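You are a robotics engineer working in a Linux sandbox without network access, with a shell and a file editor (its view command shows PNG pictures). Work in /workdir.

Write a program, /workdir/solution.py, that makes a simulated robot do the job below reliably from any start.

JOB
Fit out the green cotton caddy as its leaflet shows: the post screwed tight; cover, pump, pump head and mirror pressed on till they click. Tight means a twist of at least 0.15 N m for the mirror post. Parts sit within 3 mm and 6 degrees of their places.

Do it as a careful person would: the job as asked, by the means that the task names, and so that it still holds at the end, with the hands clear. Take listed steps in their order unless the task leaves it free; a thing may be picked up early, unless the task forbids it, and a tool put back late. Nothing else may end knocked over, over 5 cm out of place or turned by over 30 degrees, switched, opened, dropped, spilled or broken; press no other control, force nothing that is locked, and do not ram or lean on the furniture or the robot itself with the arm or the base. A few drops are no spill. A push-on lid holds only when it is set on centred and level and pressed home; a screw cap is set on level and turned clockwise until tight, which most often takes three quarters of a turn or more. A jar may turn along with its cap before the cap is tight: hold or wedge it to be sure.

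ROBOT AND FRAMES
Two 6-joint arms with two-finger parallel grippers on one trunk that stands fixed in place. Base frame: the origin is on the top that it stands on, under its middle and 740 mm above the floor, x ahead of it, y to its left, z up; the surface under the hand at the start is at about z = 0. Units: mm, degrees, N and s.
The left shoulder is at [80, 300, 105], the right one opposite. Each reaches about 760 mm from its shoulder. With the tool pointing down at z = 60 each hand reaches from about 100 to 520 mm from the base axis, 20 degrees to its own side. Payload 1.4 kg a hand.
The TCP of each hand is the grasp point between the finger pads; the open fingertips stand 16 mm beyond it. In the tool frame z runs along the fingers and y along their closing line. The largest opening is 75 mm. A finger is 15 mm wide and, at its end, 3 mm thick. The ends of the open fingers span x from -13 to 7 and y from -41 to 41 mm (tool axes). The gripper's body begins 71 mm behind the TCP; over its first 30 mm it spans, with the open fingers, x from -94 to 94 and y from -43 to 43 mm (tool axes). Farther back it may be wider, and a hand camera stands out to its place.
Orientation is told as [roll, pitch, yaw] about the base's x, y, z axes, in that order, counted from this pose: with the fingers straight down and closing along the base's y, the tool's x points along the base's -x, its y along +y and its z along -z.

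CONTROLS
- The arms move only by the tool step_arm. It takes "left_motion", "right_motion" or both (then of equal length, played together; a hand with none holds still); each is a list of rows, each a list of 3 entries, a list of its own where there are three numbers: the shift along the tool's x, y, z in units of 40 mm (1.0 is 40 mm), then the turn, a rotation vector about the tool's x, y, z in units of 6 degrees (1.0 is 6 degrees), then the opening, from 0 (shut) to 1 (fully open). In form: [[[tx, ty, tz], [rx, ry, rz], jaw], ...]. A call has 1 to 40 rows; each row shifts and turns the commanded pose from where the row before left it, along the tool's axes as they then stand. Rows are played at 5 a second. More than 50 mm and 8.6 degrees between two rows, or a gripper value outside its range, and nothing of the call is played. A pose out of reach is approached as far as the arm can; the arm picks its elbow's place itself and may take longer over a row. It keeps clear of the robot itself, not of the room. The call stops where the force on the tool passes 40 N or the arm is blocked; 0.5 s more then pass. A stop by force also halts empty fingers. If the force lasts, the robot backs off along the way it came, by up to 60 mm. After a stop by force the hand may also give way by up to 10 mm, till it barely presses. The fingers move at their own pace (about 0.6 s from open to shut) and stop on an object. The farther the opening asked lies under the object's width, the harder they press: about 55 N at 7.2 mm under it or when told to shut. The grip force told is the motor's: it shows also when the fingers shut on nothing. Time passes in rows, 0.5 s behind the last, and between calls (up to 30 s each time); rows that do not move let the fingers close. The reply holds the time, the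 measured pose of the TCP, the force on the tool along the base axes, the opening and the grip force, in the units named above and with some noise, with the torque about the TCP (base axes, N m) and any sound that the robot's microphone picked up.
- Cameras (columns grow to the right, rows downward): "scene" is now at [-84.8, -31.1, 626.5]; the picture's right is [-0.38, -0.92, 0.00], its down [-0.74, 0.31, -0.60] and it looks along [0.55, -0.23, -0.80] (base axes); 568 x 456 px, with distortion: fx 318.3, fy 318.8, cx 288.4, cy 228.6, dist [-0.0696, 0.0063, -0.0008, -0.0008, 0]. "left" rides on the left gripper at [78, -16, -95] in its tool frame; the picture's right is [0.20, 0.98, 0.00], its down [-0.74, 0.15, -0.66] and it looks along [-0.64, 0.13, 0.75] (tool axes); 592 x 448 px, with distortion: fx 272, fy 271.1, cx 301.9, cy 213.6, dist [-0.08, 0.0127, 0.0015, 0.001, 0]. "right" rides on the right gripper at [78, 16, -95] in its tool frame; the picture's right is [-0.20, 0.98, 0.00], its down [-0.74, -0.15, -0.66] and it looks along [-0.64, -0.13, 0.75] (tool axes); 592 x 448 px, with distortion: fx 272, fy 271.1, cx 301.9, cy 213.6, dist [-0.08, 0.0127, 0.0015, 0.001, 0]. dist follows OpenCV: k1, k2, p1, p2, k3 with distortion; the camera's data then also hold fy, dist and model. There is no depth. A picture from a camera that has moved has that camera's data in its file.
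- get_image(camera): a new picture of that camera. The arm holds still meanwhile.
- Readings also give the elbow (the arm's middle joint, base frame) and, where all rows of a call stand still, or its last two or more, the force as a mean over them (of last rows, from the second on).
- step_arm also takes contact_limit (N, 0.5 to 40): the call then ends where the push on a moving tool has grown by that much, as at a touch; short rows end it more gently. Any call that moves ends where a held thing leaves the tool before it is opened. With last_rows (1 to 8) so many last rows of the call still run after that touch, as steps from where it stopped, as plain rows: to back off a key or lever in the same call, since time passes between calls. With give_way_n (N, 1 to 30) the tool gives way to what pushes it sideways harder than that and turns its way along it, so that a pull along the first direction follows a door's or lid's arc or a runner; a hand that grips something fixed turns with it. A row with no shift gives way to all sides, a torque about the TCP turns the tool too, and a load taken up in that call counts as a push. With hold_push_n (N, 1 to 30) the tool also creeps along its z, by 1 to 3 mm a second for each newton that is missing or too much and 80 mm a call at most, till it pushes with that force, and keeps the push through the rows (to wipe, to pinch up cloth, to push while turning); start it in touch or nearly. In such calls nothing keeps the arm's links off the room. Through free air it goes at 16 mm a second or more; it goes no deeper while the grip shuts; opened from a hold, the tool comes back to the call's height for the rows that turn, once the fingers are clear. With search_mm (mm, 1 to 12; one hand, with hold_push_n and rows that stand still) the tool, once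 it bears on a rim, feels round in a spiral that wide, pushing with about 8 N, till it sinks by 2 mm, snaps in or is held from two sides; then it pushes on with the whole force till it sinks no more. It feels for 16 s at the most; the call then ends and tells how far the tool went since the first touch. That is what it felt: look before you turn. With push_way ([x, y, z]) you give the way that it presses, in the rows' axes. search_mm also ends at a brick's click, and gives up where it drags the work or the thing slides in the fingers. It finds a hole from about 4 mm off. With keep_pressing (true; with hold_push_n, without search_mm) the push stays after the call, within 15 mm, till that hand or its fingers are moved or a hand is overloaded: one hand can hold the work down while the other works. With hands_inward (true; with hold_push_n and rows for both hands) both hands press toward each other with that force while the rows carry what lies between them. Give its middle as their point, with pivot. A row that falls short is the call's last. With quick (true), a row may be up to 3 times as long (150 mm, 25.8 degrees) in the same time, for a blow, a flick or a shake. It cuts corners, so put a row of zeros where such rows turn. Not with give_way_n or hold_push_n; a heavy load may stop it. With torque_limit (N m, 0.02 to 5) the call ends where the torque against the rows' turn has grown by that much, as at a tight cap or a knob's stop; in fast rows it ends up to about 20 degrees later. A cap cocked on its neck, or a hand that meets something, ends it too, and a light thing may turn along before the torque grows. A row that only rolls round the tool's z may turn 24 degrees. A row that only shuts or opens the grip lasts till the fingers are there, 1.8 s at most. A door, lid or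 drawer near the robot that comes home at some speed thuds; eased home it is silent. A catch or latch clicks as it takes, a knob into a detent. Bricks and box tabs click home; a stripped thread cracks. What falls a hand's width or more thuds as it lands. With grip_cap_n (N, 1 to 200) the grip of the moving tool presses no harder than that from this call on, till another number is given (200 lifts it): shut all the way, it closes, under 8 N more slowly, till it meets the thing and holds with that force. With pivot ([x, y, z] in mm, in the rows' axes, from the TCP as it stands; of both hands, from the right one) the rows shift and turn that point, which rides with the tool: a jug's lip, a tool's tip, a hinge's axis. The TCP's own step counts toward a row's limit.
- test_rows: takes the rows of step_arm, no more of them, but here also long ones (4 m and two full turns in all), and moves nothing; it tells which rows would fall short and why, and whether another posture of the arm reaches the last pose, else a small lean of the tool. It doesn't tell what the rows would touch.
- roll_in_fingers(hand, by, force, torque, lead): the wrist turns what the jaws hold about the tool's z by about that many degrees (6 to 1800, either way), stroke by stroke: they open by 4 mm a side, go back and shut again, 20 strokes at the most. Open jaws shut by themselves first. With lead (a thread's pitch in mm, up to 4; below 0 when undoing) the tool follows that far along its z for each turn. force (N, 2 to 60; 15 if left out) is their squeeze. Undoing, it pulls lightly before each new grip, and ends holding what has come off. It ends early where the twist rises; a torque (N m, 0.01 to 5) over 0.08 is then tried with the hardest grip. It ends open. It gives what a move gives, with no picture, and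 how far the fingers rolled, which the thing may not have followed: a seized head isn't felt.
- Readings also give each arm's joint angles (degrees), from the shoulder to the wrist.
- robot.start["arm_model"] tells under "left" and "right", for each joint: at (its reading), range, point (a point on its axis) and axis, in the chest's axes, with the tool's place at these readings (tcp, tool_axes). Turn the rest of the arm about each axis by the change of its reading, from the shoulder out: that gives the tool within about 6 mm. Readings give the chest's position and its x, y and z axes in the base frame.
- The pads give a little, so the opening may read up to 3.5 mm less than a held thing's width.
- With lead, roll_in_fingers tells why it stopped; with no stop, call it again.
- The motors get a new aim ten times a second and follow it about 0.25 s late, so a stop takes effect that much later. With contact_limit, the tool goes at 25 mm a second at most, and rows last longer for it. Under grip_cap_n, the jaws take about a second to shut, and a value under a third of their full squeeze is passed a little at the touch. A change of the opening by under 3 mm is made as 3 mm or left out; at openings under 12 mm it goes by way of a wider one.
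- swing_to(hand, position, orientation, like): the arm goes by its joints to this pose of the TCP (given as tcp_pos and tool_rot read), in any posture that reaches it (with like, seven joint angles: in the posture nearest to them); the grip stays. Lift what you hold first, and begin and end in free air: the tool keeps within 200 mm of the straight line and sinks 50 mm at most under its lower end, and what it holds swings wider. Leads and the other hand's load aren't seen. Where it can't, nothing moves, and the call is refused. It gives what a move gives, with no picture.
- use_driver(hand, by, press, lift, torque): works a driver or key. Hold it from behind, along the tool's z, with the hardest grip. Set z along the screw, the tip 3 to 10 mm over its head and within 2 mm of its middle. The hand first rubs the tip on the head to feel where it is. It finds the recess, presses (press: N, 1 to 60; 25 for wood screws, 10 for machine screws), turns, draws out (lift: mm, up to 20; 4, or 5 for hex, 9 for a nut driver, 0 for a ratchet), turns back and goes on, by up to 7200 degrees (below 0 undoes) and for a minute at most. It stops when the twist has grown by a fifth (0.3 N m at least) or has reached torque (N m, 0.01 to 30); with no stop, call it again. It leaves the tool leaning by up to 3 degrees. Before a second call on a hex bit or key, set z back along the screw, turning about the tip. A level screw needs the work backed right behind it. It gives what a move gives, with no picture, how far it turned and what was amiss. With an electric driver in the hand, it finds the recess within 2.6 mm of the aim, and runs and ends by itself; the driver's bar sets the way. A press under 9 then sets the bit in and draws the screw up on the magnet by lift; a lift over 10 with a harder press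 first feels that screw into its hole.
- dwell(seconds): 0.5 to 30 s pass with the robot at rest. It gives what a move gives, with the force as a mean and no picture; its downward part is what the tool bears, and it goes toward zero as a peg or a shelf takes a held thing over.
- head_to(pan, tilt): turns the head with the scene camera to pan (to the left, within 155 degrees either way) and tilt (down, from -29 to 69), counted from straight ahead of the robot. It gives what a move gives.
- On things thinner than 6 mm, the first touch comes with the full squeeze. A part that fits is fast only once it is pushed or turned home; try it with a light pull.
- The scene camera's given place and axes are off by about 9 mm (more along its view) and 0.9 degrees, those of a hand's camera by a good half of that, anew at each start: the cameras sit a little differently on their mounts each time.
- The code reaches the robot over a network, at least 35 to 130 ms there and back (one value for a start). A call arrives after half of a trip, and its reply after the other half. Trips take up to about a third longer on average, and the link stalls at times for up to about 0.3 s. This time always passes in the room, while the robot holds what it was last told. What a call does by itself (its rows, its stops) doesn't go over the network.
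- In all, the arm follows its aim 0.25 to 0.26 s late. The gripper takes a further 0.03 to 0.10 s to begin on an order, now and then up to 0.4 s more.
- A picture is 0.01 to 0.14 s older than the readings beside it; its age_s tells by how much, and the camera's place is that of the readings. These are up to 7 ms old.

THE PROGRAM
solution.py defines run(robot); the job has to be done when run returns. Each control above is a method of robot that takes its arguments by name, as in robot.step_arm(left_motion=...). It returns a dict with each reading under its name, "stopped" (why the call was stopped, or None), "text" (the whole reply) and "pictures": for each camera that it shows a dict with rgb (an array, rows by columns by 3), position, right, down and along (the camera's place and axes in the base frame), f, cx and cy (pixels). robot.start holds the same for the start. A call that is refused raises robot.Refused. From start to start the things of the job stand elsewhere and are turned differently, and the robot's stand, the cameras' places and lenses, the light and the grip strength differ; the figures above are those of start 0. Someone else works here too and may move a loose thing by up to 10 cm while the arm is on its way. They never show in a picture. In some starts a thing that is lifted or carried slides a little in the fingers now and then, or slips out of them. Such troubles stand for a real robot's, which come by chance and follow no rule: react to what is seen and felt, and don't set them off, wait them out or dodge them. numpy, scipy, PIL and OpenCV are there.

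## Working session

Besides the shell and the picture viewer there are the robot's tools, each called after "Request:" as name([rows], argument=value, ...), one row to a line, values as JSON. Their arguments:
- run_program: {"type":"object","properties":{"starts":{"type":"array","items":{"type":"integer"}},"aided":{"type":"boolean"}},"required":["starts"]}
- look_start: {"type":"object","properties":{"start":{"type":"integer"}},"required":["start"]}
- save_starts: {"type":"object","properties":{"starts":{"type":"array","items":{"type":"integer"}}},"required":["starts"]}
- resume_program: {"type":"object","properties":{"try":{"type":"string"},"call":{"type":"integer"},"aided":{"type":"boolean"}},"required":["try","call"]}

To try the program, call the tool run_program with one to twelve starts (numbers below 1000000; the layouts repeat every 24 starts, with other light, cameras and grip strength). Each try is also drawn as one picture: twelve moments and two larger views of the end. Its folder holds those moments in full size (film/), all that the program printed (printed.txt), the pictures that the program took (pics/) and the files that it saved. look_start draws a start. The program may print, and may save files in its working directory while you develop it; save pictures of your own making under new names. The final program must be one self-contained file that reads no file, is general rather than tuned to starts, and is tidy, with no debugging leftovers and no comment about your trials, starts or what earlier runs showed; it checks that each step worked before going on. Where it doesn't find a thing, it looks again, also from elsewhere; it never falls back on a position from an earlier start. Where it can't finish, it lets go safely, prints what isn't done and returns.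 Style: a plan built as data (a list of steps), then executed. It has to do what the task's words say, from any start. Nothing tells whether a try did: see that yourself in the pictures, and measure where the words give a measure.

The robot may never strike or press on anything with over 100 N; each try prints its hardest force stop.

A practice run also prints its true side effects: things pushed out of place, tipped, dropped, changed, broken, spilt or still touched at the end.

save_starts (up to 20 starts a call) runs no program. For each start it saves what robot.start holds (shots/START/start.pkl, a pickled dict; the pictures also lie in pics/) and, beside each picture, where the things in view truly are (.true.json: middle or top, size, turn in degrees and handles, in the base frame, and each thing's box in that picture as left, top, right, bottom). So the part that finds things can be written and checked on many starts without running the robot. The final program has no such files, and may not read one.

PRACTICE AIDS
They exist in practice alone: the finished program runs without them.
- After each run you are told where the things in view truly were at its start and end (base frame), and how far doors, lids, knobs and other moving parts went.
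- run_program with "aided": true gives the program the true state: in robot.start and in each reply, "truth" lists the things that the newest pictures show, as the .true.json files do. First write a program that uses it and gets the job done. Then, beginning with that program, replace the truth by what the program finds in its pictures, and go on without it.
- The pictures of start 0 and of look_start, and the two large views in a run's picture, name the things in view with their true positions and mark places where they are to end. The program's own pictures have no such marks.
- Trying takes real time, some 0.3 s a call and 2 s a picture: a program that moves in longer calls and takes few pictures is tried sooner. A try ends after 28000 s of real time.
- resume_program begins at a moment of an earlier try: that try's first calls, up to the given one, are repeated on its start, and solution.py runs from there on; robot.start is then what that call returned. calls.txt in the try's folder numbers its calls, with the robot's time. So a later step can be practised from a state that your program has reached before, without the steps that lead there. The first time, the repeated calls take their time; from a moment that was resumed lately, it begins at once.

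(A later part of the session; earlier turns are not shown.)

```bash
cd /workdir; sed -n 1000,1460p solution.py
```

```text
        ends = arm.tool_at(np.array([start, end]))
        count = 2 + int(max(norm(ends[1, :3, 3] - ends[0, :3, 3]) / step, abs(end - start).max() * 4 / step))
        share = np.linspace(0, 1, count)[:, None]
        return start + share * (end - start) + np.sin(np.pi * share) * [0, -pull, .6 * pull, 0, 0, 0]

    def crossings(self, arm, start, end, loaded):
        """Ways from start to end, as joint angles. A load goes slowly, and round things rather than over them."""
        if not loaded:
            return [self.sweep(arm, start, end, pull=pull) for pull in (0, 15)]
        ways = [self.sweep(arm, start, end, 12)]
        tools, share = arm.tool_at(ways[0]), np.linspace(0, 1, len(ways[0]))[:, None]
        first, line = tools[0, :3, 3].copy(), (tools[-1] - tools[0])[:3, 3]
        for bow in (0, 30, -30, 60, -60, 90, -90, 120, -120):
            tools[:, :3, 3] = first + share * line + bow * np.sin(np.pi * share) * unit(np.cross(line, [0, 0, 1]))
            ways.append(arm.joints_for(tools))
        return ways


# ---------------------------------------------------------------- choosing a grasp

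# A choice: the tool's poses in the part's frame where it is taken and where it is set down, and the pose it goes to.
Choice = namedtuple('Choice', 'cost arm grasp release goal')
SPARE = 12      # how much wider than a part the fingers open
TILTS = (10, 5, 15, 0, 20, 25, 30, 35)
SPOTS = [pose((x, y, 0)) for x in range(200, 421, 44) for y in range(-250, 151, 50)]      # for setting things aside
PRESSER = Grip(0, 0, 16, 20)        # the shut fingers, pressing with their tips


def cheapest(choices):
    return min(choices, key=lambda choice: choice.cost, default=None)


def grip_pose(grip, turn, tilt, roll=0):
    return tool_pose((0, 0, grip.height), turn, tilt, roll) @ pose((0, 0, -grip.depth))


def tightness(room, arm, tool, opening, lift, without):
    """How awkward it is to have the hand at this pose and lift it from there; infinite where that cannot be."""
    joints = arm.joints_for(np.array([raised(tool, height) for height in np.linspace(0, lift, 3)]))
    margin, points = arm.margin(joints).min(), hand_points(arm, opening)
    if margin < 2.5:
        return np.inf
    floor = moved(tool, points[points[:, 2] < -15])[:, 2].min()
    wide = min(floor, room.clearance(arm, joints, points[len(FINGERS):], without)) / 2
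    gap = min(wide, room.clearance(arm, joints, points[:len(FINGERS)], without))
    near = apart(tool, arm.foot) < 240 or apart(tool, np.eye(4)) < 260
    if gap < .3 or near and not arm.clears_robot(arm.joints_for(raised(tool, -4))):
        return np.inf
    return max(0, 12 / (gap + 1) - 1) + max(0, 7 - margin) / 4


def best_turn(room, arm, grip, leaning, frame, lift, spare, without, swing=0):
    """The cheapest way to have the hand on a part at this pose, and lift it: the cost and the tool's pose there.

    leaning holds the tool's tilt and roll, spare the extra opening and swing the turn wished, from straight outward.
    """
    wished, best = arm.bearing(frame) - heading(frame) + swing, (np.inf, None)
    turns = wished - swing + np.arange(-105, 106, 15) if grip.turns is None else grip.turns
    for turn in sorted(turns, key=lambda turn: abs(wrap(turn - wished))):
        tool = frame @ grip_pose(grip, turn, *leaning)
        cost = (wrap(turn - wished) / 60) ** 2 + (10 * tool[2, 1]) ** 2 * (lean(frame) > 7)
        if cost < best[0]:
            cost += tightness(room, arm, tool, grip.width + spare, lift, without)
            best = (cost, tool) if cost < best[0] else best
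    return best


def lift_from(frame):
    """How far a part at this pose is lifted before it is carried."""
    return max(20, RACK_TOP + 12 - frame[2, 3]) if frame[2, 3] > 2 and not lies(frame) else 20


def choose(room, arms, step, seat, attempt=0):
    """The cheapest choice for taking a step's part and setting it on the seat; later attempts prefer other ones."""
    name, screwed = step.part, step.finish == 'screw'
    grip, frame, random, choices = GRIPS[kind(name)], room.poses[name], np.random.default_rng(attempt), []
    entry = 14 if step.finish == 'slide' else step.rims[0]
    low = raised(seat, step.rims[0] - entry)
    arms = [arm for arm in arms if arm.side == 'right' or not screwed]
    for roll, arm, tilt in product(grip.rolls, arms, (0,) if screwed else TILTS):
        reach = max(apart(frame, arm.foot), apart(seat, arm.foot))
        cost = abs(tilt - 8) / 12 + abs(roll) / 10 + reach / 200 + min(attempt, 2) * random.random()
        if not choices or cost < cheapest(choices).cost:
            taking, grasp = best_turn(room, arm, grip, (tilt, roll), frame, lift_from(frame) + 5, SPARE, [name])
            if grasp is not None:
                setting, release = best_turn(room, arm, grip, (tilt, roll), low, entry + 14, 7, [name], 75 * screwed)
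                if release is not None:
                    choices.append(Choice(cost + taking + setting, arm, inv(frame) @ grasp, inv(low) @ release, seat))
    return cheapest(choices)


def side_choices(room, arms, name, frame, tilts, goals, lift):
    """The choices for taking a lying part, with the tool at these tilts from its axis, to one of the goals."""
    grip, up = GRIPS[kind(name)], np.degrees(np.arctan2(frame[2, 1], frame[2, 0]))
    grip = grip._replace(depth=max(grip.depth, 20 - frame[2, 3] - grip.height * frame[2, 2]))
    for arm, tilt, side in product(arms, tilts, (1, -1)):
        tool = grip_pose(grip, up + 90 + 90 * side, tilt * side)
        taking = tightness(room, arm, frame @ tool, grip.width + SPARE, 30, [name]) + apart(frame, arm.foot) / 200
        for goal in goals if np.isfinite(taking) else ():
            setting = tightness(room, arm, goal @ tool, grip.width + SPARE, lift, [name])
            if np.isfinite(setting):
                turn = norm(twist(inv(frame) @ goal)[3:]) / 60
                yield Choice(taking + setting + turn + apart(frame, goal) / 100, arm, tool, tool, goal)


def choose_righting(room, arms, name, afresh):
    """The choice for standing a lying part up on a free spot or, failing that, for laying it so that it can be.

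    With afresh it is laid elsewhere first.
    """
    shape, frame, tilts = SHAPES[kind(name)], room.poses[name], (55, 62, 70, 48)
    spots = [spot for spot in SPOTS if not afresh or apart(spot, shape.middle(frame)) > 60]

    def free(rest):
        goals = [spot @ spin(2, turn) @ rest for spot in spots for turn in range(0, 360, 30)]
        return [goal for goal in goals if room.distances(moved(goal, shape.hull[::3]), [name]).min() > 15]

    upright = free(np.eye(4))
    direct = cheapest(side_choices(room, arms, name, frame, tilts, upright, 50))
    if direct and not afresh:
        return direct
    turnings = side_choices(room, arms, name, frame, (90, 72, 108), free(shape.lying()), 30)
    for turning in sorted(turnings, key=lambda choice: choice.cost)[:40]:
        if any(choice.cost < 8 for choice in side_choices(room, arms, name, turning.goal, tilts[:2], upright, 50)):
            return turning
    return direct


def choose_view(room, arms, name, spot):
    """The arm and the tool's pose for looking down at a part near this spot."""
    grip, options = Grip(63, SHAPES[kind(name)].height + CADDY_TOP, 35, 0), [(np.inf, None, None)]
    for arm, tilt in product(arms, TILTS):
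        cost, tool = best_turn(room, arm, grip, (tilt, 0), spot, 0, SPARE, [name])
        options.append((cost + tilt / 10 + apart(spot, arm.foot) / 200, arm, tool))
    return min(options, key=lambda option: option[0])[1:]


def choose_press(room, arm, post):
    """The tool's pose for pressing on the floor of the caddy's far well, clear of the other hand on the post."""
    spot = room.poses['caddy'] @ pose((-100, 0, 4))
    room = Room(room.poses, swing=pose(post, (0, 0, arm.twin.bearing(pose(post)))))
    options = [(cost + (30 - tilt) / 10, tool) for tilt in range(30, 0, -5)
               for cost, tool in [best_turn(room, arm, PRESSER, (tilt, 0), spot, 30, 0, ['caddy'])]]
    return min(options, key=lambda option: option[0])[1], room


def choose_pinch(room, arms, fitted, goal):
    """The arm, the grip and the tool's pose in the caddy's frame for dragging it to the goal by a wall, or None."""
    caddy, options = room.poses['caddy'], []
    wells = [(step.seat[0], WELLS[step.part]) for step in PLAN if step.part in WELLS and step.part not in fitted]
    for arm, (x, inner), side, turn, tilt in product(arms, wells, (1, -1), (0, 180), TILTS[::2]):
        grip, wall = Grip(CADDY_SIDE - inner, 16, 8, 30, (turn,)), pose((x, side * (CADDY_SIDE + inner) / 2, 0))
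        costs, tools = zip(*[best_turn(room, arm, grip, (tilt, 0), frame @ wall, 30, SPARE, ['caddy'])
                             for frame in (caddy, goal)])
        if np.isfinite(costs).all():
            options.append((sum(costs) + abs(x) / 50 + tilt / 20, (arm, grip, inv(caddy) @ tools[0])))
    return min(options, key=lambda option: option[0], default=(0, None))[1]


# ---------------------------------------------------------------- finding things

WORK_AREA = (100, 620, -460, 360)
LOOSE = [step.part for step in PLAN if step.part not in RACK_SEATS] + ['cup']
Sighting = namedtuple('Sighting', 'merit pose')
Offer = namedtuple('Offer', 'name pose gain middle radius')


def in_work_area(frame):
    x0, x1, y0, y1 = WORK_AREA
    return x0 - 40 < frame[0, 3] < x1 and y0 - 40 < frame[1, 3] < y1


def scores(picture, shape, frame, step, shifts=np.zeros((1, 3))):
    """How well a shape at this pose, and shifted from there, explains a picture that is blurred to suit the step."""
    edges, (points, paints) = picture.edges(shape, frame, 5 + shape.radius / 20), picture.faces(shape, frame)
    skip, sigma = 1 + len(points) // 40, step * picture.data['f'] / picture.camera[2, 3] / 2
    pixels = [picture.project(moved(frame, spots) + shifts[:, None]) for spots in (edges.points, points[::skip])]
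    return picture.score(edges, *pixels, paints[::skip], sigma)


def sightings_at(picture, shape, guesses, step, turning):
    """The poses to which these guesses at a shape on the table can be fitted, best first."""
    found, spread = [], [.8 * step, .8 * step, 0, 0, 0, turning]
    for guess in guesses:
        match = Fit(picture, shape, guess, spread, flattened(shape.middle(guess))).match()
        if match.seen > 15 and match.share > .45:
            found.append(Sighting(scores(picture, shape, match.pose, step)[0] + match.edges, match.pose))
    return sorted(found, key=lambda sighting: -sighting.merit)


def sightings(picture, shape, turns=(0,), step=4, count=6, rest=np.eye(4), area=WORK_AREA):
    """The likeliest poses of a shape that rests on the table in the given way, best first."""
    (x0, x1, y0, y1), size, rows, guesses = area, 20 * step, np.zeros((0, 4)), []
    tile = np.mgrid[-10:10, -10:10, 0:1].reshape(3, -1).T * step + [step / 2, step / 2, 0]
    for x, y, turn in product(np.arange(x0, x1, size) + size / 2, np.arange(y0, y1, size) + size / 2, turns):
        if picture.covers(tile[::19], pose((x, y, 0))).any():
            score = scores(picture, shape, pose((x, y, 0), (0, 0, turn)) @ rest, step, tile)
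            rows = np.vstack([rows, np.c_[score, tile[:, :2] + [x, y], np.full(len(tile), turn)]])
    while len(rows) and len(guesses) < count:
        _, x, y, turn = rows[np.argmax(rows[:, 0])]
        rows = rows[norm(rows[:, 1:3] - [x, y], axis=1) > 20]
        guesses.append(pose((x, y, 0), (0, 0, turn)) @ rest)
    return sightings_at(picture, shape, guesses, step, np.ptp(turns) / len(turns) / 2)


def sight_caddy(picture, shape):
    """The caddy's pose from the green patch that it makes on the table, or None."""
    x0, x1, y0, y1 = WORK_AREA
    spots = np.moveaxis(np.mgrid[x0 - 40:x1 - 100:2, y0:y1:2, 17:18], 0, -1)[:, :, 0]
    green = (sample(picture.map('green', 1), picture.project(spots)) > .5).astype(np.uint8)
    green = cv2.morphologyEx(green, cv2.MORPH_CLOSE, np.ones((7, 7)))
    count, labels, stats, _ = cv2.connectedComponentsWithStats(green)
    if count < 2:
        return None
    patch = spots[labels == 1 + np.argmax(stats[1:, cv2.CC_STAT_AREA])][:, :2]
    middle, (wide, high), angle = cv2.minAreaRect(patch.astype(np.float32))
    fits = [Fit(picture, shape, pose((*middle, 0), (0, 0, angle + 90 * (wide < high) + turn)),
                [6, 6, 8, .5, .5, 2]).match() for turn in (0, 180)]
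    best = max(fits, key=lambda match: match.edges)
    return best.pose if best.edges > .45 and best.colour > .6 else None


def sight_loose(picture, room, names, traces, lost, ruled_out):
    """The poses of these loose things, as far as they show, such that no two share a place.

    The room holds the things already found and traces the poses where the others last were; one that is hidden there
    is taken to have stayed. Lost things may also lie on their sides. ruled_out tells which poses have proved wrong.
    """
    offers = []
    for name in names:
        shape = SHAPES[kind(name)]
        least = 1.25 if shape.radius > 15 else .9
        found = sightings(picture, shape, (0, 30, 60) if name == 'bottle' else (0,))
        if name in traces:
            found += sightings_at(picture, shape, [flattened(traces[name])], 4, 0)
        if name in lost:
            area = np.repeat(traces[name][:2, 3], 2) + [-200, 200, -200, 200]
            found += sightings(picture, shape, np.arange(0, 360, 15), 4, 10, shape.lying(), area)
        elif name in traces and mean(picture.unblocked(shape.hull, traces[name])) < .75:
            found.append(Sighting(least + .15, traces[name]))
        for merit, frame in found:
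            distance = apart(frame, traces.get(name, frame))
            gain = merit - least - max(distance / 1e4, (distance - 120) / 400)
            free = in_work_area(shape.middle(frame)) and room.distances(moved(frame, shape.hull[::3])).min() > -4
            if gain > 0 and free and not ruled_out(name, frame):
                offers.append(Offer(name, frame, gain, shape.middle(frame), shape.radius))
    if not offers:
        return {}
    clashes = np.array([[a.name == b.name or apart(a.middle, b.middle) < .85 * (a.radius + b.radius)
                         for a in offers] for b in offers])
    limit = LinearConstraint(clashes + np.eye(len(offers)) * (len(offers) - 1), ub=len(offers))
    taken = milp([-offer.gain for offer in offers], constraints=limit, integrality=1).x
    return {offer.name: offer.pose for offer, share in zip(offers, taken) if share > .5}


def sight_fallen(picture, room, name, guess):
    """The sightings of a part that has fallen near this pose: upright, leaning or lying."""
    shape, found = SHAPES[kind(name)], []
    spread = [10, 10, 4, 10, 10, 20 * bool(GRIPS[kind(name)].turns)]
    rests = [spin(2, turn) @ rest for rest, step in ((np.eye(4), 60), (shape.tipped(28), 45), (shape.lying(), 30))
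             for turn in range(0, 360, step)]
    for frame in [guess] + [room.on_top(shape.middle(guess) @ rest, name) for rest in rests]:
        match = Fit(picture, shape, frame, spread, frame @ pose((0, 0, shape.height / 2))).match()
        frame = flattened(match.pose, match.pose[2, 3]) if lean(match.pose) < 7 else match.pose
        gap = min((shape.bottom(frame) - level for level in (0, CADDY_TOP, shape.bottom(guess))), key=abs)
        sight, merit = (frame - picture.camera)[:3, 3], scores(picture, shape, match.pose, 2)[0] + match.edges
        if merit > 1.2 and match.edges > .35 and match.share > .45 and shape.bottom(frame) > -8:
            frame = pose(-gap * (abs(gap) < 8) * sight / sight[2]) @ frame
            found.append(Sighting(merit, right_way_round(picture, name, frame) if lies(frame) else frame))
    return found


def right_way_round(picture, name, frame):
    """A lying part's pose, turned end for end if its outline has misled.

    The table shows through a clear part more at its open end, and the bottle's neck stands out from its body.
    """
    shape, eye = SHAPES[kind(name)], picture.camera[:3, 3]
    frames = frame, frame @ pose((0, 0, shape.solids[0].high[0]), (180, 0, 0))

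    def see_through(frame):
        end = shape.solids[0].ring(int(name == 'tube'), 5)[0] * [.5, .5, 1]
        return np.median(sample(picture.hue, picture.project(end, frame)) @ [0, 1, -1])

    def neck(frame):
        points = moved(frame, shape.solids[1].ring(.8, 3)[0] * [.8, .8, 1])
        points = points[~hidden(points + 300 * unit(points - eye), eye, shape.planes[:1] @ inv(frame))]
        return (sample(picture.map('amber'), picture.project(points)) - .5).sum()

    evidence = {'tube': see_through, 'cover': see_through, 'bottle': neck}
    return max(frames, key=evidence[name]) if name in evidence else frame


# ---------------------------------------------------------------- getting ready

PARKS = {'left': tool_pose((195, 490, 220), 50, 25), 'right': tool_pose((195, -490, 220), -50, 25)}
HEAD_VIEWS = ((-10, 52), (12, 58), (-28, 55))
LOOKOUTS = {'left': np.array([[-30, -18, 104, 76, 89, -22], [-12, 0, 89, 76, 108, 82]], float),     # joint angles
            'right': np.array([[30, -18, 104, 76, 91, 22], [12, 0, 89, 76, 72, -82]], float)}


def caddy_views(arm, room, count):
    """Varied joint angles at which the hand's camera sees the whole caddy, in an order that is short to go through."""
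    caddy, random = room.poses['caddy'], np.random.default_rng(1)
    points = hand_points(arm, 75)[::2]
    places = random.uniform([150, -220, 120], [460, 220, 200], (6000, 3)) + [0, caddy[1, 3], 0]
    offsets = places - arm.foot[:3, 3]
    roll, tilt, yaw = random.uniform([-18, 0, -95], [18, 38, 95], (len(places), 3)).T
    tools = (pose(places) @ spin(2, np.degrees(np.arctan2(offsets[:, 1], offsets[:, 0]))) @ spin(0, roll)
             @ spin(1, -tilt) @ spin(2, yaw) @ DOWN)
    joints = arm.joints_for(tools)
    ends = inv(tools @ arm.camera_in_hand) @ caddy @ np.array([[-120, 0, 17, 1], [120, 0, 17, 1]]).T
    x, y = ends[:, 0] / ends[:, 2], ends[:, 1] / ends[:, 2]
    good = ((ends[:, 2] > 50) & (norm(ends[:, :3], axis=1) < 400) & (abs(x) < .95) & (y > -.7) & (y < .1)).all(1)
    joints = joints[good & (arm.margin(joints) > 6) & (joints[:, 2] > 45) & (norm(offsets[:, :2], axis=1) > 200)][:150]
    joints = np.array([q for q in joints if room.clearance(arm, q[None], points) > 38])
    if len(joints) < count:
        raise Trouble('the %s hand has no view of the caddy' % arm.side)
    chosen, weights = [joints[np.argmin(norm(joints - np.median(joints, 0), axis=1))]], [1, 1, 1, 1, 1.5, .5]
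    while len(chosen) < count:
        chosen.append(joints[np.argmax(norm((joints[:, None] - chosen) * weights, axis=2).min(1))])
    tour = [chosen.pop(0)]
    while chosen:
        tour.append(chosen.pop(int(np.argmin(abs(chosen - tour[-1]).max(1)))))
    return tour


# ---------------------------------------------------------------- the job

ATTEMPTS = 6
PECKS = (0, 0, 0, .7, -.7, 0, 1.4, -1.4, 0, .7, -.7, 2.1, -2.1, 0, 1.4, -1.4)   # side steps while feeling for a way in
FORCES = {'press': (8, 12, 16, 20, 25, 30, 35), 'set': (3, 6, 9), 'screw': (0, 3)}
TIGHT = .24     # N m


class Hold:
    """A part in a hand. Its pose in the tool's frame is measured anew in each picture, starting from the anchor."""

    def __init__(self, name, choice, anchor, home):
        self.name, self.choice, self.arm, self.home = name, choice, choice.arm, home
        self.grip, self.shape = GRIPS[kind(name)], SHAPES[kind(name)]
        self.anchor = self.pose = anchor

    def lost(self):
        return self.arm.reading('width') < self.grip.width * .6 or 'left the tool' in self.arm.reply['text']

    def foot(self):
        return (self.arm.tool() @ self.pose)[:3, 3]

    def tool_for(self, seat):
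        """The tool's pose that has the part upright on this seat."""
        return seat @ self.choice.release @ inv(self.pose @ self.choice.grasp)

    def seated(self, seat):
        """The part's pose once it stands on this seat."""
        return seat @ self.choice.release @ inv(self.choice.grasp)

    def load(self):
        return moved(self.pose, self.shape.hull)

    def lower_by(self, height):
        """Corrects the part's height, as felt at a touch, without changing where it shows in the picture."""
        sight = (self.pose - self.arm.camera_in_hand)[:3, 3]
        shift = pose(-height * sight / (sight @ self.pose[:3, 2]))
        self.anchor, self.pose = shift @ self.pose, shift @ self.pose


class Job:
    def __init__(self, robot):
        self.robot, self.room, self.first_poses, self.traces = robot, Room(), {}, {}
        self.arms = {side: Arm(robot, side) for side in ('right', 'left')}
        self.arms['left'].twin, self.arms['right'].twin = self.arms.values()
        self.view, self.scene_error, self.scene_gain, self.calibrated = None, np.eye(4), None, False
        self.fitted, self.fallen, self.misses, self.hold, self.attempt = [], [], [], None, 0

    def travel(self, arm, goal, load=None, wanted=16, room=None):
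        for leg in (room or self.room).route(arm, goal, load, wanted):
            arm.play(leg)

    def park(self, arm):
        if apart(arm.tool(), PARKS[arm.side]) > 50:
            self.travel(arm, PARKS[arm.side], wanted=25)
        if not arm.rests:
            arm.settle(PARKS[arm.side])

    # ---- getting ready

    def get_ready(self):
        for arm in self.arms.values():
            start = arm.tool()
            lifted = tool_pose(start[:3, 3] + [20, 0, 85], heading(start @ DOWN), 25)
            arm.play(arm.line(raised(start, 15)))
            arm.play(arm.line(lifted))
            arm.play(Room.sweep(arm, arm.joints_for(lifted), arm.joints_for(PARKS[arm.side])))
        self.survey()
        for arm in self.arms.values():
            self.persist(self.calibrate, arm)
        self.calibrated = True
        if self.missing():
            self.survey()

    def calibrate(self, arm):
        """Finds an arm's errors from sights of the caddy, and the place of its fingers in its camera."""
        caddy, pictures, seen, misfits = self.room.poses['caddy'], [], [], np.zeros(0)
        arm.grip(75)
        for joints in caddy_views(arm, self.room, 10):
            self.travel(arm, arm.tool_at(joints), wanted=20 if seen else 35)
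            arm.settle(arm.tool_at(joints))
            picture, guess = arm.look(), caddy
            arm.mounts.append(twist(inv(arm.chain(arm.joints())[-1]) @ camera_pose(picture.data)))
            for spread in [[8, 8, 8, 3, 3, 3]] * (2 if len(seen) < 3 else 0) + [[4, 4, 4, 1.5, 1.5, 1.5]]:
                match = self.measure(picture, 'caddy', spread, guess, picture.camera)
                guess = match.pose
            if match.edges > .6 and match.seen > 150:
                pictures.append(picture.data)
                seen.append(inv(picture.camera) @ match.pose)
                misfits = arm.calibrate(pictures, seen, caddy)
        self.park(arm)
        if (misfits < 3).sum() < 7:
            raise Trouble('the %s hand does not see the caddy where it should' % arm.side)
        blend = dict(picture.data, rgb=np.mean([data['rgb'] for data in pictures], 0))
        fingers = Fit(Picture(blend, np.eye(4), picture.gain), hand_shape(75), inv(arm.camera_in_hand),
                      [1.5, 1.5, 2, .1, .1, .1]).match()
        arm.camera_in_hand = inv(fingers.pose)

    # ---- finding the things

    def missing(self):
        return [step for step in PLAN if step.part not in self.room.poses]

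    def ruled_out(self, name, frame):
        """Whether a hand has twice looked in vain for such a part at this pose."""
        return sum(kind(name) == kind(other) and apart(frame, wrong) < 15 for other, wrong in self.misses) > 1

    def overview(self, view=HEAD_VIEWS[0]):
        if view != self.view:
            self.view = pan, tilt = view
            self.robot.head_to(pan=pan, tilt=tilt)
        data = self.robot.get_image(camera='scene')['pictures']['scene']
        picture = Picture(data, camera_pose(data) @ self.scene_error, self.scene_gain)
        picture.own = np.vstack([arm.planes() for arm in self.arms.values()])
        self.scene_gain = picture.gain
        return picture

    def lookouts(self):
        """Pictures of the table, from one place after another."""
        for view in HEAD_VIEWS:
            picture, usual = self.overview(view), view == HEAD_VIEWS[0]
            if self.find_caddy(picture, 6 if usual else 30):
                if usual:
                    self.scene_error = inv(camera_pose(picture.data)) @ picture.camera
                yield picture
        for arm in self.arms.values() if self.calibrated else ():
            for lookout in arm.tool_at(LOOKOUTS[arm.side]):
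                self.travel(arm, lookout, wanted=40)
                yield arm.look()
            self.park(arm)

    def survey(self):
        """Finds everything that is not yet fitted, looking on from elsewhere while a part is missing."""
        poses = self.room.poses
```

```bash
cd /workdir; sed -n 1460,1940p solution.py
```

```text
        poses = self.room.poses
        loose = [name for name in LOOSE if name not in self.fitted]
        before = {name: poses.pop(name) for name in loose if name in poses}
        lost = [name for name in self.traces if name not in before or lies(before[name])]
        for picture in self.lookouts():
            self.find_stands(picture)
            picture.blockers = np.vstack([picture.own, self.room.blockers()])
            wanted = [name for name in loose if name not in poses]
            for name, frame in sight_loose(picture, self.room, wanted, self.traces, lost, self.ruled_out).items():
                still = name in before and name not in lost and apart(before[name], frame) < 6
                poses[name] = before[name] if still else frame
            lost = list(self.traces)
            for step in self.missing():
                if step.part in self.first_poses and PLAN.index(step) == len(self.fitted):
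                    self.find_on_seat(picture, step)
            if not self.missing():
                break
        if 'caddy' not in poses:
            raise Trouble('the caddy is not to be seen')
        self.first_poses, self.traces = dict(poses, **self.first_poses), dict(poses, **self.traces)

    def find_caddy(self, picture, tolerance):
        """Finds the caddy in a scene picture, and by it corrects the pose of that picture's camera."""
        poses, picture.blockers = self.room.poses, picture.own
        parts = [(SHAPES[kind(name)], inv(poses['caddy']) @ poses[name]) for name in self.fitted]
        found = sight_caddy(picture, SHAPES['caddy'].loaded(parts))
        if found is not None:
            known = poses.setdefault('caddy', flattened(found))
            if apart(found, known) > tolerance or abs(heading(inv(known) @ found)) > tolerance / 3:
                self.move_caddy(flattened(found))
            picture.camera = poses['caddy'] @ inv(found) @ picture.camera
        return found is not None

    def find_stands(self, picture):
        """Finds the leaflet, and the rack with the parts that stand in it."""
        poses, picture.blockers = self.room.poses, picture.own
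        stored = {name: seat for name, seat in RACK_SEATS.items() if name not in self.fitted}
        rack = SHAPES['rack'].loaded([(SHAPES[name], seat) for name, seat in stored.items()])
        for name, shape, turns, step, contents in (('leaflet', SHAPES['leaflet'], np.arange(-12, 13, 6), 10, {}),
                                                   ('rack', rack, np.arange(-36, 37, 8), 6, stored)):
            if not poses.keys() >= {name, *contents}:
                found = sightings(picture, shape, turns, step, 3)
                if found and found[0].merit > 1.1:
                    poses[name] = found[0].pose
                for part, seat in contents.items() if name in poses else ():
                    if not self.ruled_out(part, poses[name] @ seat):
                        poses[part] = poses[name] @ seat

    def find_on_seat(self, picture, step):
        """Looks whether a part that has left the fingers stands on its seat."""
        seat = self.seat(step)
        match = self.measure(picture, step.part, [1, 1, 3, 0, 0, 0], seat)
        if match.edges > .4 and match.colour > .4 and match.seen > 20 and not self.ruled_out(step.part, seat):
            self.room.poses[step.part] = match.pose
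            if step.finish in ('set', 'slide') and (match.pose - seat)[2, 3] < 4:
                self.fitted.append(step.part)

    def watch(self):
        """Makes sure that nothing has been moved since the last survey."""
        picture = self.overview()
        for name in [name for name in ['caddy'] + LOOSE if name in self.room.poses and name not in self.fitted]:
            match = self.measure(picture, name, [3, 3, 0, 0, 0, 10 * (name == 'bottle')])
            if match.share > .5 and (match.edges < .5 if name == 'caddy' else match.edges < .33 and match.bare > .5):
                raise Trouble('the %s has been moved' % name)

    # ---- measuring

    def measure(self, picture, name, spread, guess=None, about=None):
        """Fits a thing to a picture, minding what stands in front of it."""
        shape, guess = SHAPES[kind(name)], self.room.poses[name] if guess is None else guess
        about = shape.middle(guess) if about is None and lies(guess) else about
        blockers = [picture.own, self.room.blockers([name])]
        if self.hold and self.hold.name != name:
            blockers.append(self.hold.shape.opaque @ inv(picture.tool @ self.hold.pose))
        picture.blockers = np.vstack(blockers)
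        return Fit(picture, shape, guess, spread, about).match()

    def move_caddy(self, frame):
        change = frame @ inv(self.room.poses['caddy'])
        for name in ['caddy'] + self.fitted:
            self.room.poses[name] = change @ self.room.poses[name]

    def seat(self, step):
        return pose(moved(self.room.poses[step.host], step.seat), (0, 0, heading(self.room.poses['caddy'])))

    def see_seat(self, picture, step, first):
        """The step's seat as this picture shows it. The first look also follows the caddy where it has shifted."""
        seat, width = self.seat(step), 3 if first else 1.5
        caddy = self.measure(picture, 'caddy', [width, width, .7, .2, .2, width / 3], about=flattened(seat))
        seen = caddy.edges > .35 and caddy.seen > 60
        shift = caddy.pose @ inv(self.room.poses['caddy']) if seen else np.eye(4)
        if step.host != 'caddy':
            play, guess = PLAY[step.host] + (not seen), shift @ self.room.poses[step.host]
            host = self.measure(picture, step.host, [play, play, .5, .5, .5, .5], guess, shift @ seat)
            if host.edges > .35 and host.seen > 20:
                shift = host.pose @ inv(guess) @ shift
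            elif not seen or first and self.hold:
                raise Trouble('the %s is not where it was' % step.host)
        elif not seen:
            raise Trouble('the caddy is not where it was')
        if first and seen and caddy.seen > 150:
            self.move_caddy(flattened(caddy.pose))
        return flattened(shift @ seat, (shift @ seat)[2, 3])

    def see_part(self, picture, name, width, least):
        """Measures a part where it stands; gives the match, or None if less than this share of its edges shows."""
        frame = self.room.poses[name]
        flat = lies(frame) or name != 'cup' and GRIPS[kind(name)].turns is not None
        leaning = 4 * (not lies(frame) and (name in ('brush', 'spatula') or lean(frame) > 7))
        turns = (0, -30, 30) if name == 'bottle' and width > 3 and not lies(frame) else (0,)
        match = max((self.measure(picture, name, [width, width, .6, leaning, leaning, 1.5 * width * flat],
                                  frame @ spin(2, turn)) for turn in turns), key=lambda match: match.edges)
        if match.edges > least and match.seen > 30:
            self.room.poses[name] = raised(match.pose, frame[2, 3] - match.pose[2, 3])
            return match

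    def see_held(self, picture):
        """Measures the held part in the fingers, and notices when it has slid there."""
        hold = self.hold
        guess = picture.tool @ hold.anchor
        about = guess @ pose((0, 0, hold.grip.height), (0, 0, heading(hold.choice.grasp @ spin(2, 90)) + 90))
        edge_on = hold.grip.width < 6
        match, slid = (self.measure(picture, hold.name, spread, guess, about)
                       for spread in ([1, .5, .6, 1.2, 2.5, 1], [3, .7, .6 if edge_on else 6, 2, 8, 1]))
        if slid.edges > match.edges + .1:
            match, hold.anchor = slid, inv(picture.tool) @ slid.pose
        if match.edges < .2 or hold.lost():
            raise Trouble('the %s is not in the hand as it should be' % hold.name)
        hold.pose = inv(picture.tool) @ match.pose

    def line_up(self, step, first=False):
        """Looks at the held part and at its seat; gives the seat."""
        picture = self.hold.arm.look()
        self.see_held(picture)
        return self.see_seat(picture, step, first)

    def inspect(self, arm, step):
        """Looks whether a part that was let go sits on its seat."""
        picture = arm.look()
        seat = self.see_seat(picture, step, True)
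        guess = pose((seat - self.seat(step))[:3, 3]) @ self.room.poses[step.part]
        match = self.measure(picture, step.part, [1, 1, 3, 1.5, 1.5, 1], guess)
        if match.edges + match.colour < .6 or (match.pose - guess)[2, 3] > 4.5:
            self.fitted.remove(step.part)
            self.fallen.append(step.part)
            del self.room.poses[step.part]
            raise Trouble('the %s does not sit in its place' % step.part)

    # ---- handling

    def headroom(self, arm, tool, name):
        """How far to raise the tool from a grip on this part for the fingers to be over it, as far as the arm can."""
        over = (SHAPES[kind(name)].hull - [0, 0, GRIPS[kind(name)].height]) @ self.room.poses[name][2, :3]
        heights = np.arange(over.max() + 25, 0, -3)
        return next((h for h in heights if arm.margin(arm.joints_for(raised(tool, h))) > 2.5), 0)

    def chooser(self, step, seat):
        return lambda arms: choose(self.room, arms, step, seat, self.attempt)

    def approach(self, name, chooser):
        """Brings a hand over a part, and chooses anew while what it sees there differs much; gives the last choice."""
        poses, opening, arm = self.room.poses, GRIPS[kind(name)].width + SPARE, None
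        for _ in range(4):
            choice = chooser([arm]) or chooser([arm.twin]) if arm else chooser(self.arms.values())
            if choice is None:
                raise Trouble('no hand can bring the %s to its place' % name)
            arm, planned = choice.arm, poses[name] @ choice.grasp
            bearable = tightness(self.room, arm, planned, opening, 20, [name]) + 1
            self.park(arm.twin)
            for lookout in arm.tool_at(LOOKOUTS[arm.side]) if arm.rests < 3 else ():
                self.travel(arm, lookout, wanted=40)
                arm.settle(lookout)
            arm.grip(opening)
            self.travel(arm, raised(planned, self.headroom(arm, planned, name)))
            self.look_over(arm, name)
            grasp = poses[name] @ choice.grasp
            if apart(grasp, planned) < 8 and norm(twist(inv(planned) @ grasp)[3:]) < 8:
                if tightness(self.room, arm, grasp, opening, 20, [name]) < bearable:
                    return choice
        raise Trouble('the %s is seen differently from each side' % name)

    def look_over(self, arm, name):
        """Measures the part under a hand, and its neighbours."""
        poses = self.room.poses
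        if not self.attempt:
            self.watch()
        picture = arm.look()
        for other in LOOSE + list(RACK_SEATS):
            if other in poses and other not in self.fitted + [name] and apart(poses[other], poses[name]) < 120:
                self.see_part(picture, other, 3, .5)
        if not (self.see_part(picture, name, 5, .31) or self.see_part(picture, name, 12, .45)):
            if name not in self.fitted:
                self.misses.append((name, poses.pop(name)))
            raise Trouble('the %s is not where it was' % name)

    def grasp(self, name, choice):
        """Lowers the hand round a part, looking as it goes, and shuts the fingers on it."""
        arm, grip, poses, bias = choice.arm, GRIPS[kind(name)], self.room.poses, np.zeros(3)
        arm.slide(raised(poses[name] @ choice.grasp, self.headroom(arm, poses[name] @ choice.grasp, name) - 8))
        above = self.see_part(arm.look(), name, 1.5, .4)
        for _ in range(4):
            arm.descend(pose(bias) @ poses[name] @ choice.grasp)
            picture = arm.look()
            match = self.see_part(picture, name, 1.5, .4 if grip.width > 6 or not above else above.edges - .12)
            frame = match.pose if match else poses[name]
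            short = (frame @ choice.grasp - picture.tool)[:3, 3]
            if norm(short) < 3:
                break
            bias = np.clip(bias + .45 * short, -4, 4)
        if norm(short) > 6:
            raise Trouble('the hand does not get down to the %s' % name)
        if not self.attempt:
            self.watch()
        width, held = arm.shut(grip.force), inv(picture.tool) @ frame
        if not grip.width * .6 < width < grip.width + 3:
            raise Trouble('the fingers did not close on the %s' % name)
        self.hold = Hold(name, choice, pose((0, -(held @ [0, 0, grip.height, 1])[1], 0)) @ held, poses.pop(name))

    def lift(self):
        arm = self.hold.arm
        arm.slide(raised(arm.tool_at(arm.target), lift_from(self.hold.home)), 10)
        self.see_held(arm.look())

    def pass_rim(self, step, seat, rim):
        """Pecks with the held part till it sinks past a rim at this height over the seat; gives the seat."""
        hold, arm, bias = self.hold, self.hold.arm, np.zeros(3)
        aim = hold.tool_for(seat)
        arm.slide(raised(aim, rim + 4), 4)
        seat = self.line_up(step)
        for aside in PECKS:
            aim = pose(aside * unit(aim[:3, 0] * [1, 1, 0])) @ hold.tool_for(seat)
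            clear = raised(arm.tool(), max(0, rim + 2 - (hold.foot() - seat[:3, 3])[2]))
            arm.follow(arm.joints_for(np.array([clear] + [pose(bias + [0, 0, rim + z]) @ aim for z in (5, 5, 3)])))
            bias[:2] = np.clip(bias[:2] - .7 * (arm.tool() @ hold.pose - aim @ hold.pose)[:2, 3], -5, 5)
            arm.follow(arm.joints_for(np.array([pose(bias + [0, 0, rim + z]) @ aim for z in (2, 1, -1, -3, -5, -7)])))
            seat = self.line_up(step)
            over = (hold.foot() - seat[:3, 3])[2] - rim
            if over < -2.5:
                return seat
            hold.lower_by(np.clip(.7 * over, 0, 3))
        raise Trouble('the %s does not go in' % step.part)

    def press_home(self, step, seat):
        """Lowers the held part on to its seat and presses as its step needs; tells whether it is home."""
        hold, arm, point = self.hold, self.hold.arm, seat[:3, 3]
        if step.finish == 'slide':
            arm.slide(raised(hold.tool_for(seat), step.rims[0] - 14), 4)
            return True
        arm.slide(hold.tool_for(seat), 4)
        for force in FORCES[step.finish]:
            arm.push(point, [force] * 3)
            short = (hold.foot() - point)[2]
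            home = {'press': arm.clicked, 'screw': short < 5.5,
                    'set': short < 2.5 or force == FORCES['set'][-1] and short < step.rims[-1] - 6}[step.finish]
            if home:
                break
        arm.push(point, [0] * 2)
        return home

    def place(self, step):
        """Takes the held part to its seat and sets or presses it in."""
        hold, arm = self.hold, self.hold.arm
        self.travel(arm, raised(hold.tool_for(self.seat(step)), step.rims[0] + 16), hold.load(), wanted=12)
        seat, arm.clicked = self.line_up(step, True), False
        for rim in step.rims:
            seat = self.pass_rim(step, seat, rim)
        for _ in range(3):
            if self.press_home(step, seat):
                hold.home = hold.seated(self.seat(step))
                return self.fitted.append(step.part)
            over = (hold.foot() - seat[:3, 3])[2] - step.rims[-1]
            hold.lower_by(over * (abs(over) < 4))
            seat = self.pass_rim(step, seat, step.rims[-1])
        raise Trouble('the %s does not go home' % step.part)

    def let_go(self, spare=7):
        """Opens the fingers round the held part, which stands at its home, and lifts the hand off it."""
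        hold, arm = self.hold, self.hold.arm
        arm.play(arm.joints()[None])
        arm.grip(hold.grip.width + spare)
        self.room.poses[hold.name], self.traces[hold.name], self.hold = hold.home, hold.home, None
        arm.slide(raised(arm.tool(), self.headroom(arm, arm.tool(), hold.name)), 8)

    def hold_caddy(self, arm, post):
        """Sets the shut fingers into the caddy's far well and presses on its floor."""
        tool, room = choose_press(self.room, arm, post)
        if tool is None:
            raise Trouble('the %s hand cannot hold the caddy' % arm.side)
        arm.grip(0, PRESSER.force)
        self.travel(arm, raised(tool, 30), room=room)
        arm.slide(tool)
        arm.push(moved(tool, [0, 0, PRESSER.depth]), [4, 8, 10, 10])

    @staticmethod
    def stroke(arm, foot, way):
        """The joint angles that turn the tool round the upright through this point, as far as the arm can."""
        level = tool_pose((*foot[:2], arm.tool()[2, 3]), heading(arm.tool() @ DOWN))
        path = arm.joints_for(level @ spin(2, way * np.arange(0, 250, 6)))
        return path[:np.argmax(np.r_[arm.margin(path), 0][1:] < 4) + 1]

    def screw(self):
        """Turns the held post clockwise, stroke by stroke, until the wrist bends under the twist."""
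        arm, foot = self.hold.arm, self.hold.home[:3, 3]
        self.hold_caddy(arm.twin, foot)
        for _ in range(14):
            path = self.stroke(arm, foot, 1)
            for part in np.array_split(path, 1 + len(path) // 11):
                part = np.vstack([part, part[-1:]])
                arm.follow(part, 3 * arm.bends(part, foot))
                if (arm.target - arm.joints())[5] * STIFFNESS[5] > TIGHT:
                    return
            arm.play(arm.joints()[None])
            arm.grip(40)
            arm.follow(self.stroke(arm, foot, -1))
            arm.shake(arm.tool_at(arm.target))
            arm.shut(45)
        raise Trouble('the post does not get tight')

    def do(self, step):
        """Carries out a step of the plan, or what is left of it after a trouble."""
        name = step.part
        if name in self.fitted and step.finish != 'screw':
            return
        if self.strayed('caddy'):
            self.drag_caddy_back()
        if name not in self.fitted and self.may_have_fallen(name):
            self.find_fallen(name)
        if name not in self.room.poses:
            raise Trouble('the %s is not to be seen' % name)
        if lies(self.room.poses[name]):
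            self.stand_up(name)
        if self.strayed(name) and not self.chooser(step, self.seat(step))(self.arms.values()):
            self.bring_back(name)
        choice = self.approach(name, self.chooser(step, self.seat(step)))
        self.grasp(name, choice)
        if name not in self.fitted:
            self.lift()
            self.place(step)
        if step.finish == 'screw':
            self.screw()
            self.stand_back()
        else:
            self.let_go()
        if step.finish in ('set', 'slide'):
            self.inspect(choice.arm, step)

    # ---- when something goes wrong

    def strayed(self, name):
        return name not in self.fitted and apart(self.room.poses[name], self.first_poses[name]) > 25

    def may_have_fallen(self, name):
        poses = self.room.poses
        return name in self.traces and (name in self.fallen or self.attempt > 1 or lies(poses.get(name, np.eye(4))))

    def find_fallen(self, name):
        """Finds how a part rests by looking at it closely: where the survey saw it, and where it was before."""
        poses, shape, found = self.room.poses, SHAPES[kind(name)], []
        guesses, trace = [poses[name]] if name in poses else [], flattened(shape.middle(self.traces[name]))
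        for guess in guesses + [trace] * all(apart(shape.middle(guess), trace) > 15 for guess in guesses):
            arm, tool = choose_view(self.room, self.arms.values(), name, shape.middle(guess))
            if arm is not None:
                self.park(arm.twin)
                arm.grip(75)
                self.travel(arm, tool)
                picture = arm.look()
                picture.blockers = np.vstack([picture.own, self.room.blockers([name])])
                found += sight_fallen(picture, self.room, name, guess)
        self.misses += [(name, guess) for guess in guesses if all(apart(guess, seen.pose) > 15 for seen in found)]
        poses.pop(name, None)
        if found:
            poses[name] = self.traces[name] = max(found, key=lambda sighting: sighting.merit).pose

    def drag_caddy_back(self):
        """Draws the caddy by the wall of a free well to where it first stood, if the way there is free."""
        poses, goal = self.room.poses, self.first_poses['caddy']
        way = np.vstack([moved(frame, SHAPES['caddy'].hull[::2]) for frame in between(poses['caddy'], goal, 10, 3)])
        pinch = choose_pinch(self.room, self.arms.values(), self.fitted, goal)
        if pinch is None or self.room.distances(way, ['caddy'] + self.fitted).min() < 2:
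            return
        arm, grip, tool = pinch
        self.stand_back()
        arm.grip(grip.width + SPARE)
        self.travel(arm, raised(poses['caddy'] @ tool, 30))
        self.see_seat(arm.look(), Step('wall', 'caddy', tool[:3, 3], (), None), True)
        arm.slide(poses['caddy'] @ tool)
        if arm.shut(grip.force) < grip.width * .6:
            raise Trouble('the fingers did not close on the caddy')
        for force in range(4, 24, 3):
            rest, path = (goal @ tool - arm.tool())[:3, 3] * [1, 1, 0], arm.line(goal @ tool, 8)
            if norm(rest) < 6:
                break
            arm.follow(path, arm.bends(path, arm.tool_at(path)[:, :3, 3], force * unit(rest) + [0, 0, 3]))
        arm.play(arm.joints()[None])
        arm.grip(grip.width + SPARE)
        self.move_caddy(flattened(arm.tool() @ inv(tool)))
        self.stand_back()
        self.survey()

    def bring_back(self, name):
        """Returns a part to where it first stood, from a place where the hand that has to fit it cannot take it."""
        home = self.first_poses[name]
        if self.room.distances(moved(home, SHAPES[kind(name)].hull), [name]).min() > 3:
            self.shift(name, self.chooser(Step(name, None, None, (6,), 'set'), home))

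    def stand_up(self, name):
        """Stands a part that lies on its side up again."""
        for afresh in (self.attempt > 1, False, False):
            self.shift(name, lambda arms: choose_righting(self.room, arms, name, afresh))
            if not lies(self.room.poses[name]):
                return
        raise Trouble('the %s cannot be stood up' % name)

    def shift(self, name, chooser):
        """Brings a part to another pose on the table."""
        choice = self.approach(name, chooser)
        self.grasp(name, choice)
        self.lift()
        self.put_down(self.hold.seated(choice.goal))

    def put_down(self, home):
        """Sets the held part down at this pose."""
        hold, arm, lift = self.hold, self.hold.arm, lift_from(home)
        self.travel(arm, raised(home @ inv(hold.pose), lift), hold.load(), wanted=12)
        with suppress(Trouble):
            self.see_held(arm.look())
        arm.shake(raised(home @ inv(hold.pose), lift - 8))
        arm.slide(home @ inv(hold.pose), 4)
        if home is not hold.home and hold.foot()[2] > home[2, 3] + 8:
            raise Trouble('the %s cannot be set down there' % hold.name)
        hold.home = home
        self.let_go(SPARE)

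    def stand_back(self):
        """Empties the hands and takes them out of the way."""
        if self.hold and self.hold.name in self.fitted:
            self.let_go()
        elif self.hold and not self.hold.lost():
            self.put_down(self.hold.home)
        elif self.hold:
            self.fallen.append(self.hold.name)
            self.traces[self.hold.name], self.hold = pose(self.hold.foot()), None
        for arm in self.arms.values():
            if arm.opening == 0 and arm.reading('width') > 2:
                arm.grip(arm.reading('width') + SPARE)
            self.park(arm)

    def persist(self, action, subject):
        """Does something; after a trouble it stands back, looks at everything anew and tries again."""
        for self.attempt in range(ATTEMPTS):
            try:
                for arm in self.arms.values() if self.attempt > 1 else ():
                    arm.doubt_aim()
                if self.attempt:
                    self.stand_back()
                    self.survey()
                return action(subject)
            except (Trouble, self.robot.Refused) as trouble:
                if self.attempt == ATTEMPTS - 1:
                    raise
                print('Trying again: %s.' % trouble)


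def run(robot):
    job, undone = Job(robot), list(PLAN)
    try:
        job.get_ready()
        while undone:
            job.persist(job.do, undone[0])
            del undone[0]
    except Exception as trouble:
        print('Not fitted: %s (%s).' % (', '.join(step.part for step in undone), trouble))
    try:
        job.stand_back()
    except (Trouble, robot.Refused) as trouble:
        print('The hands are not clear: %s.' % trouble)
```

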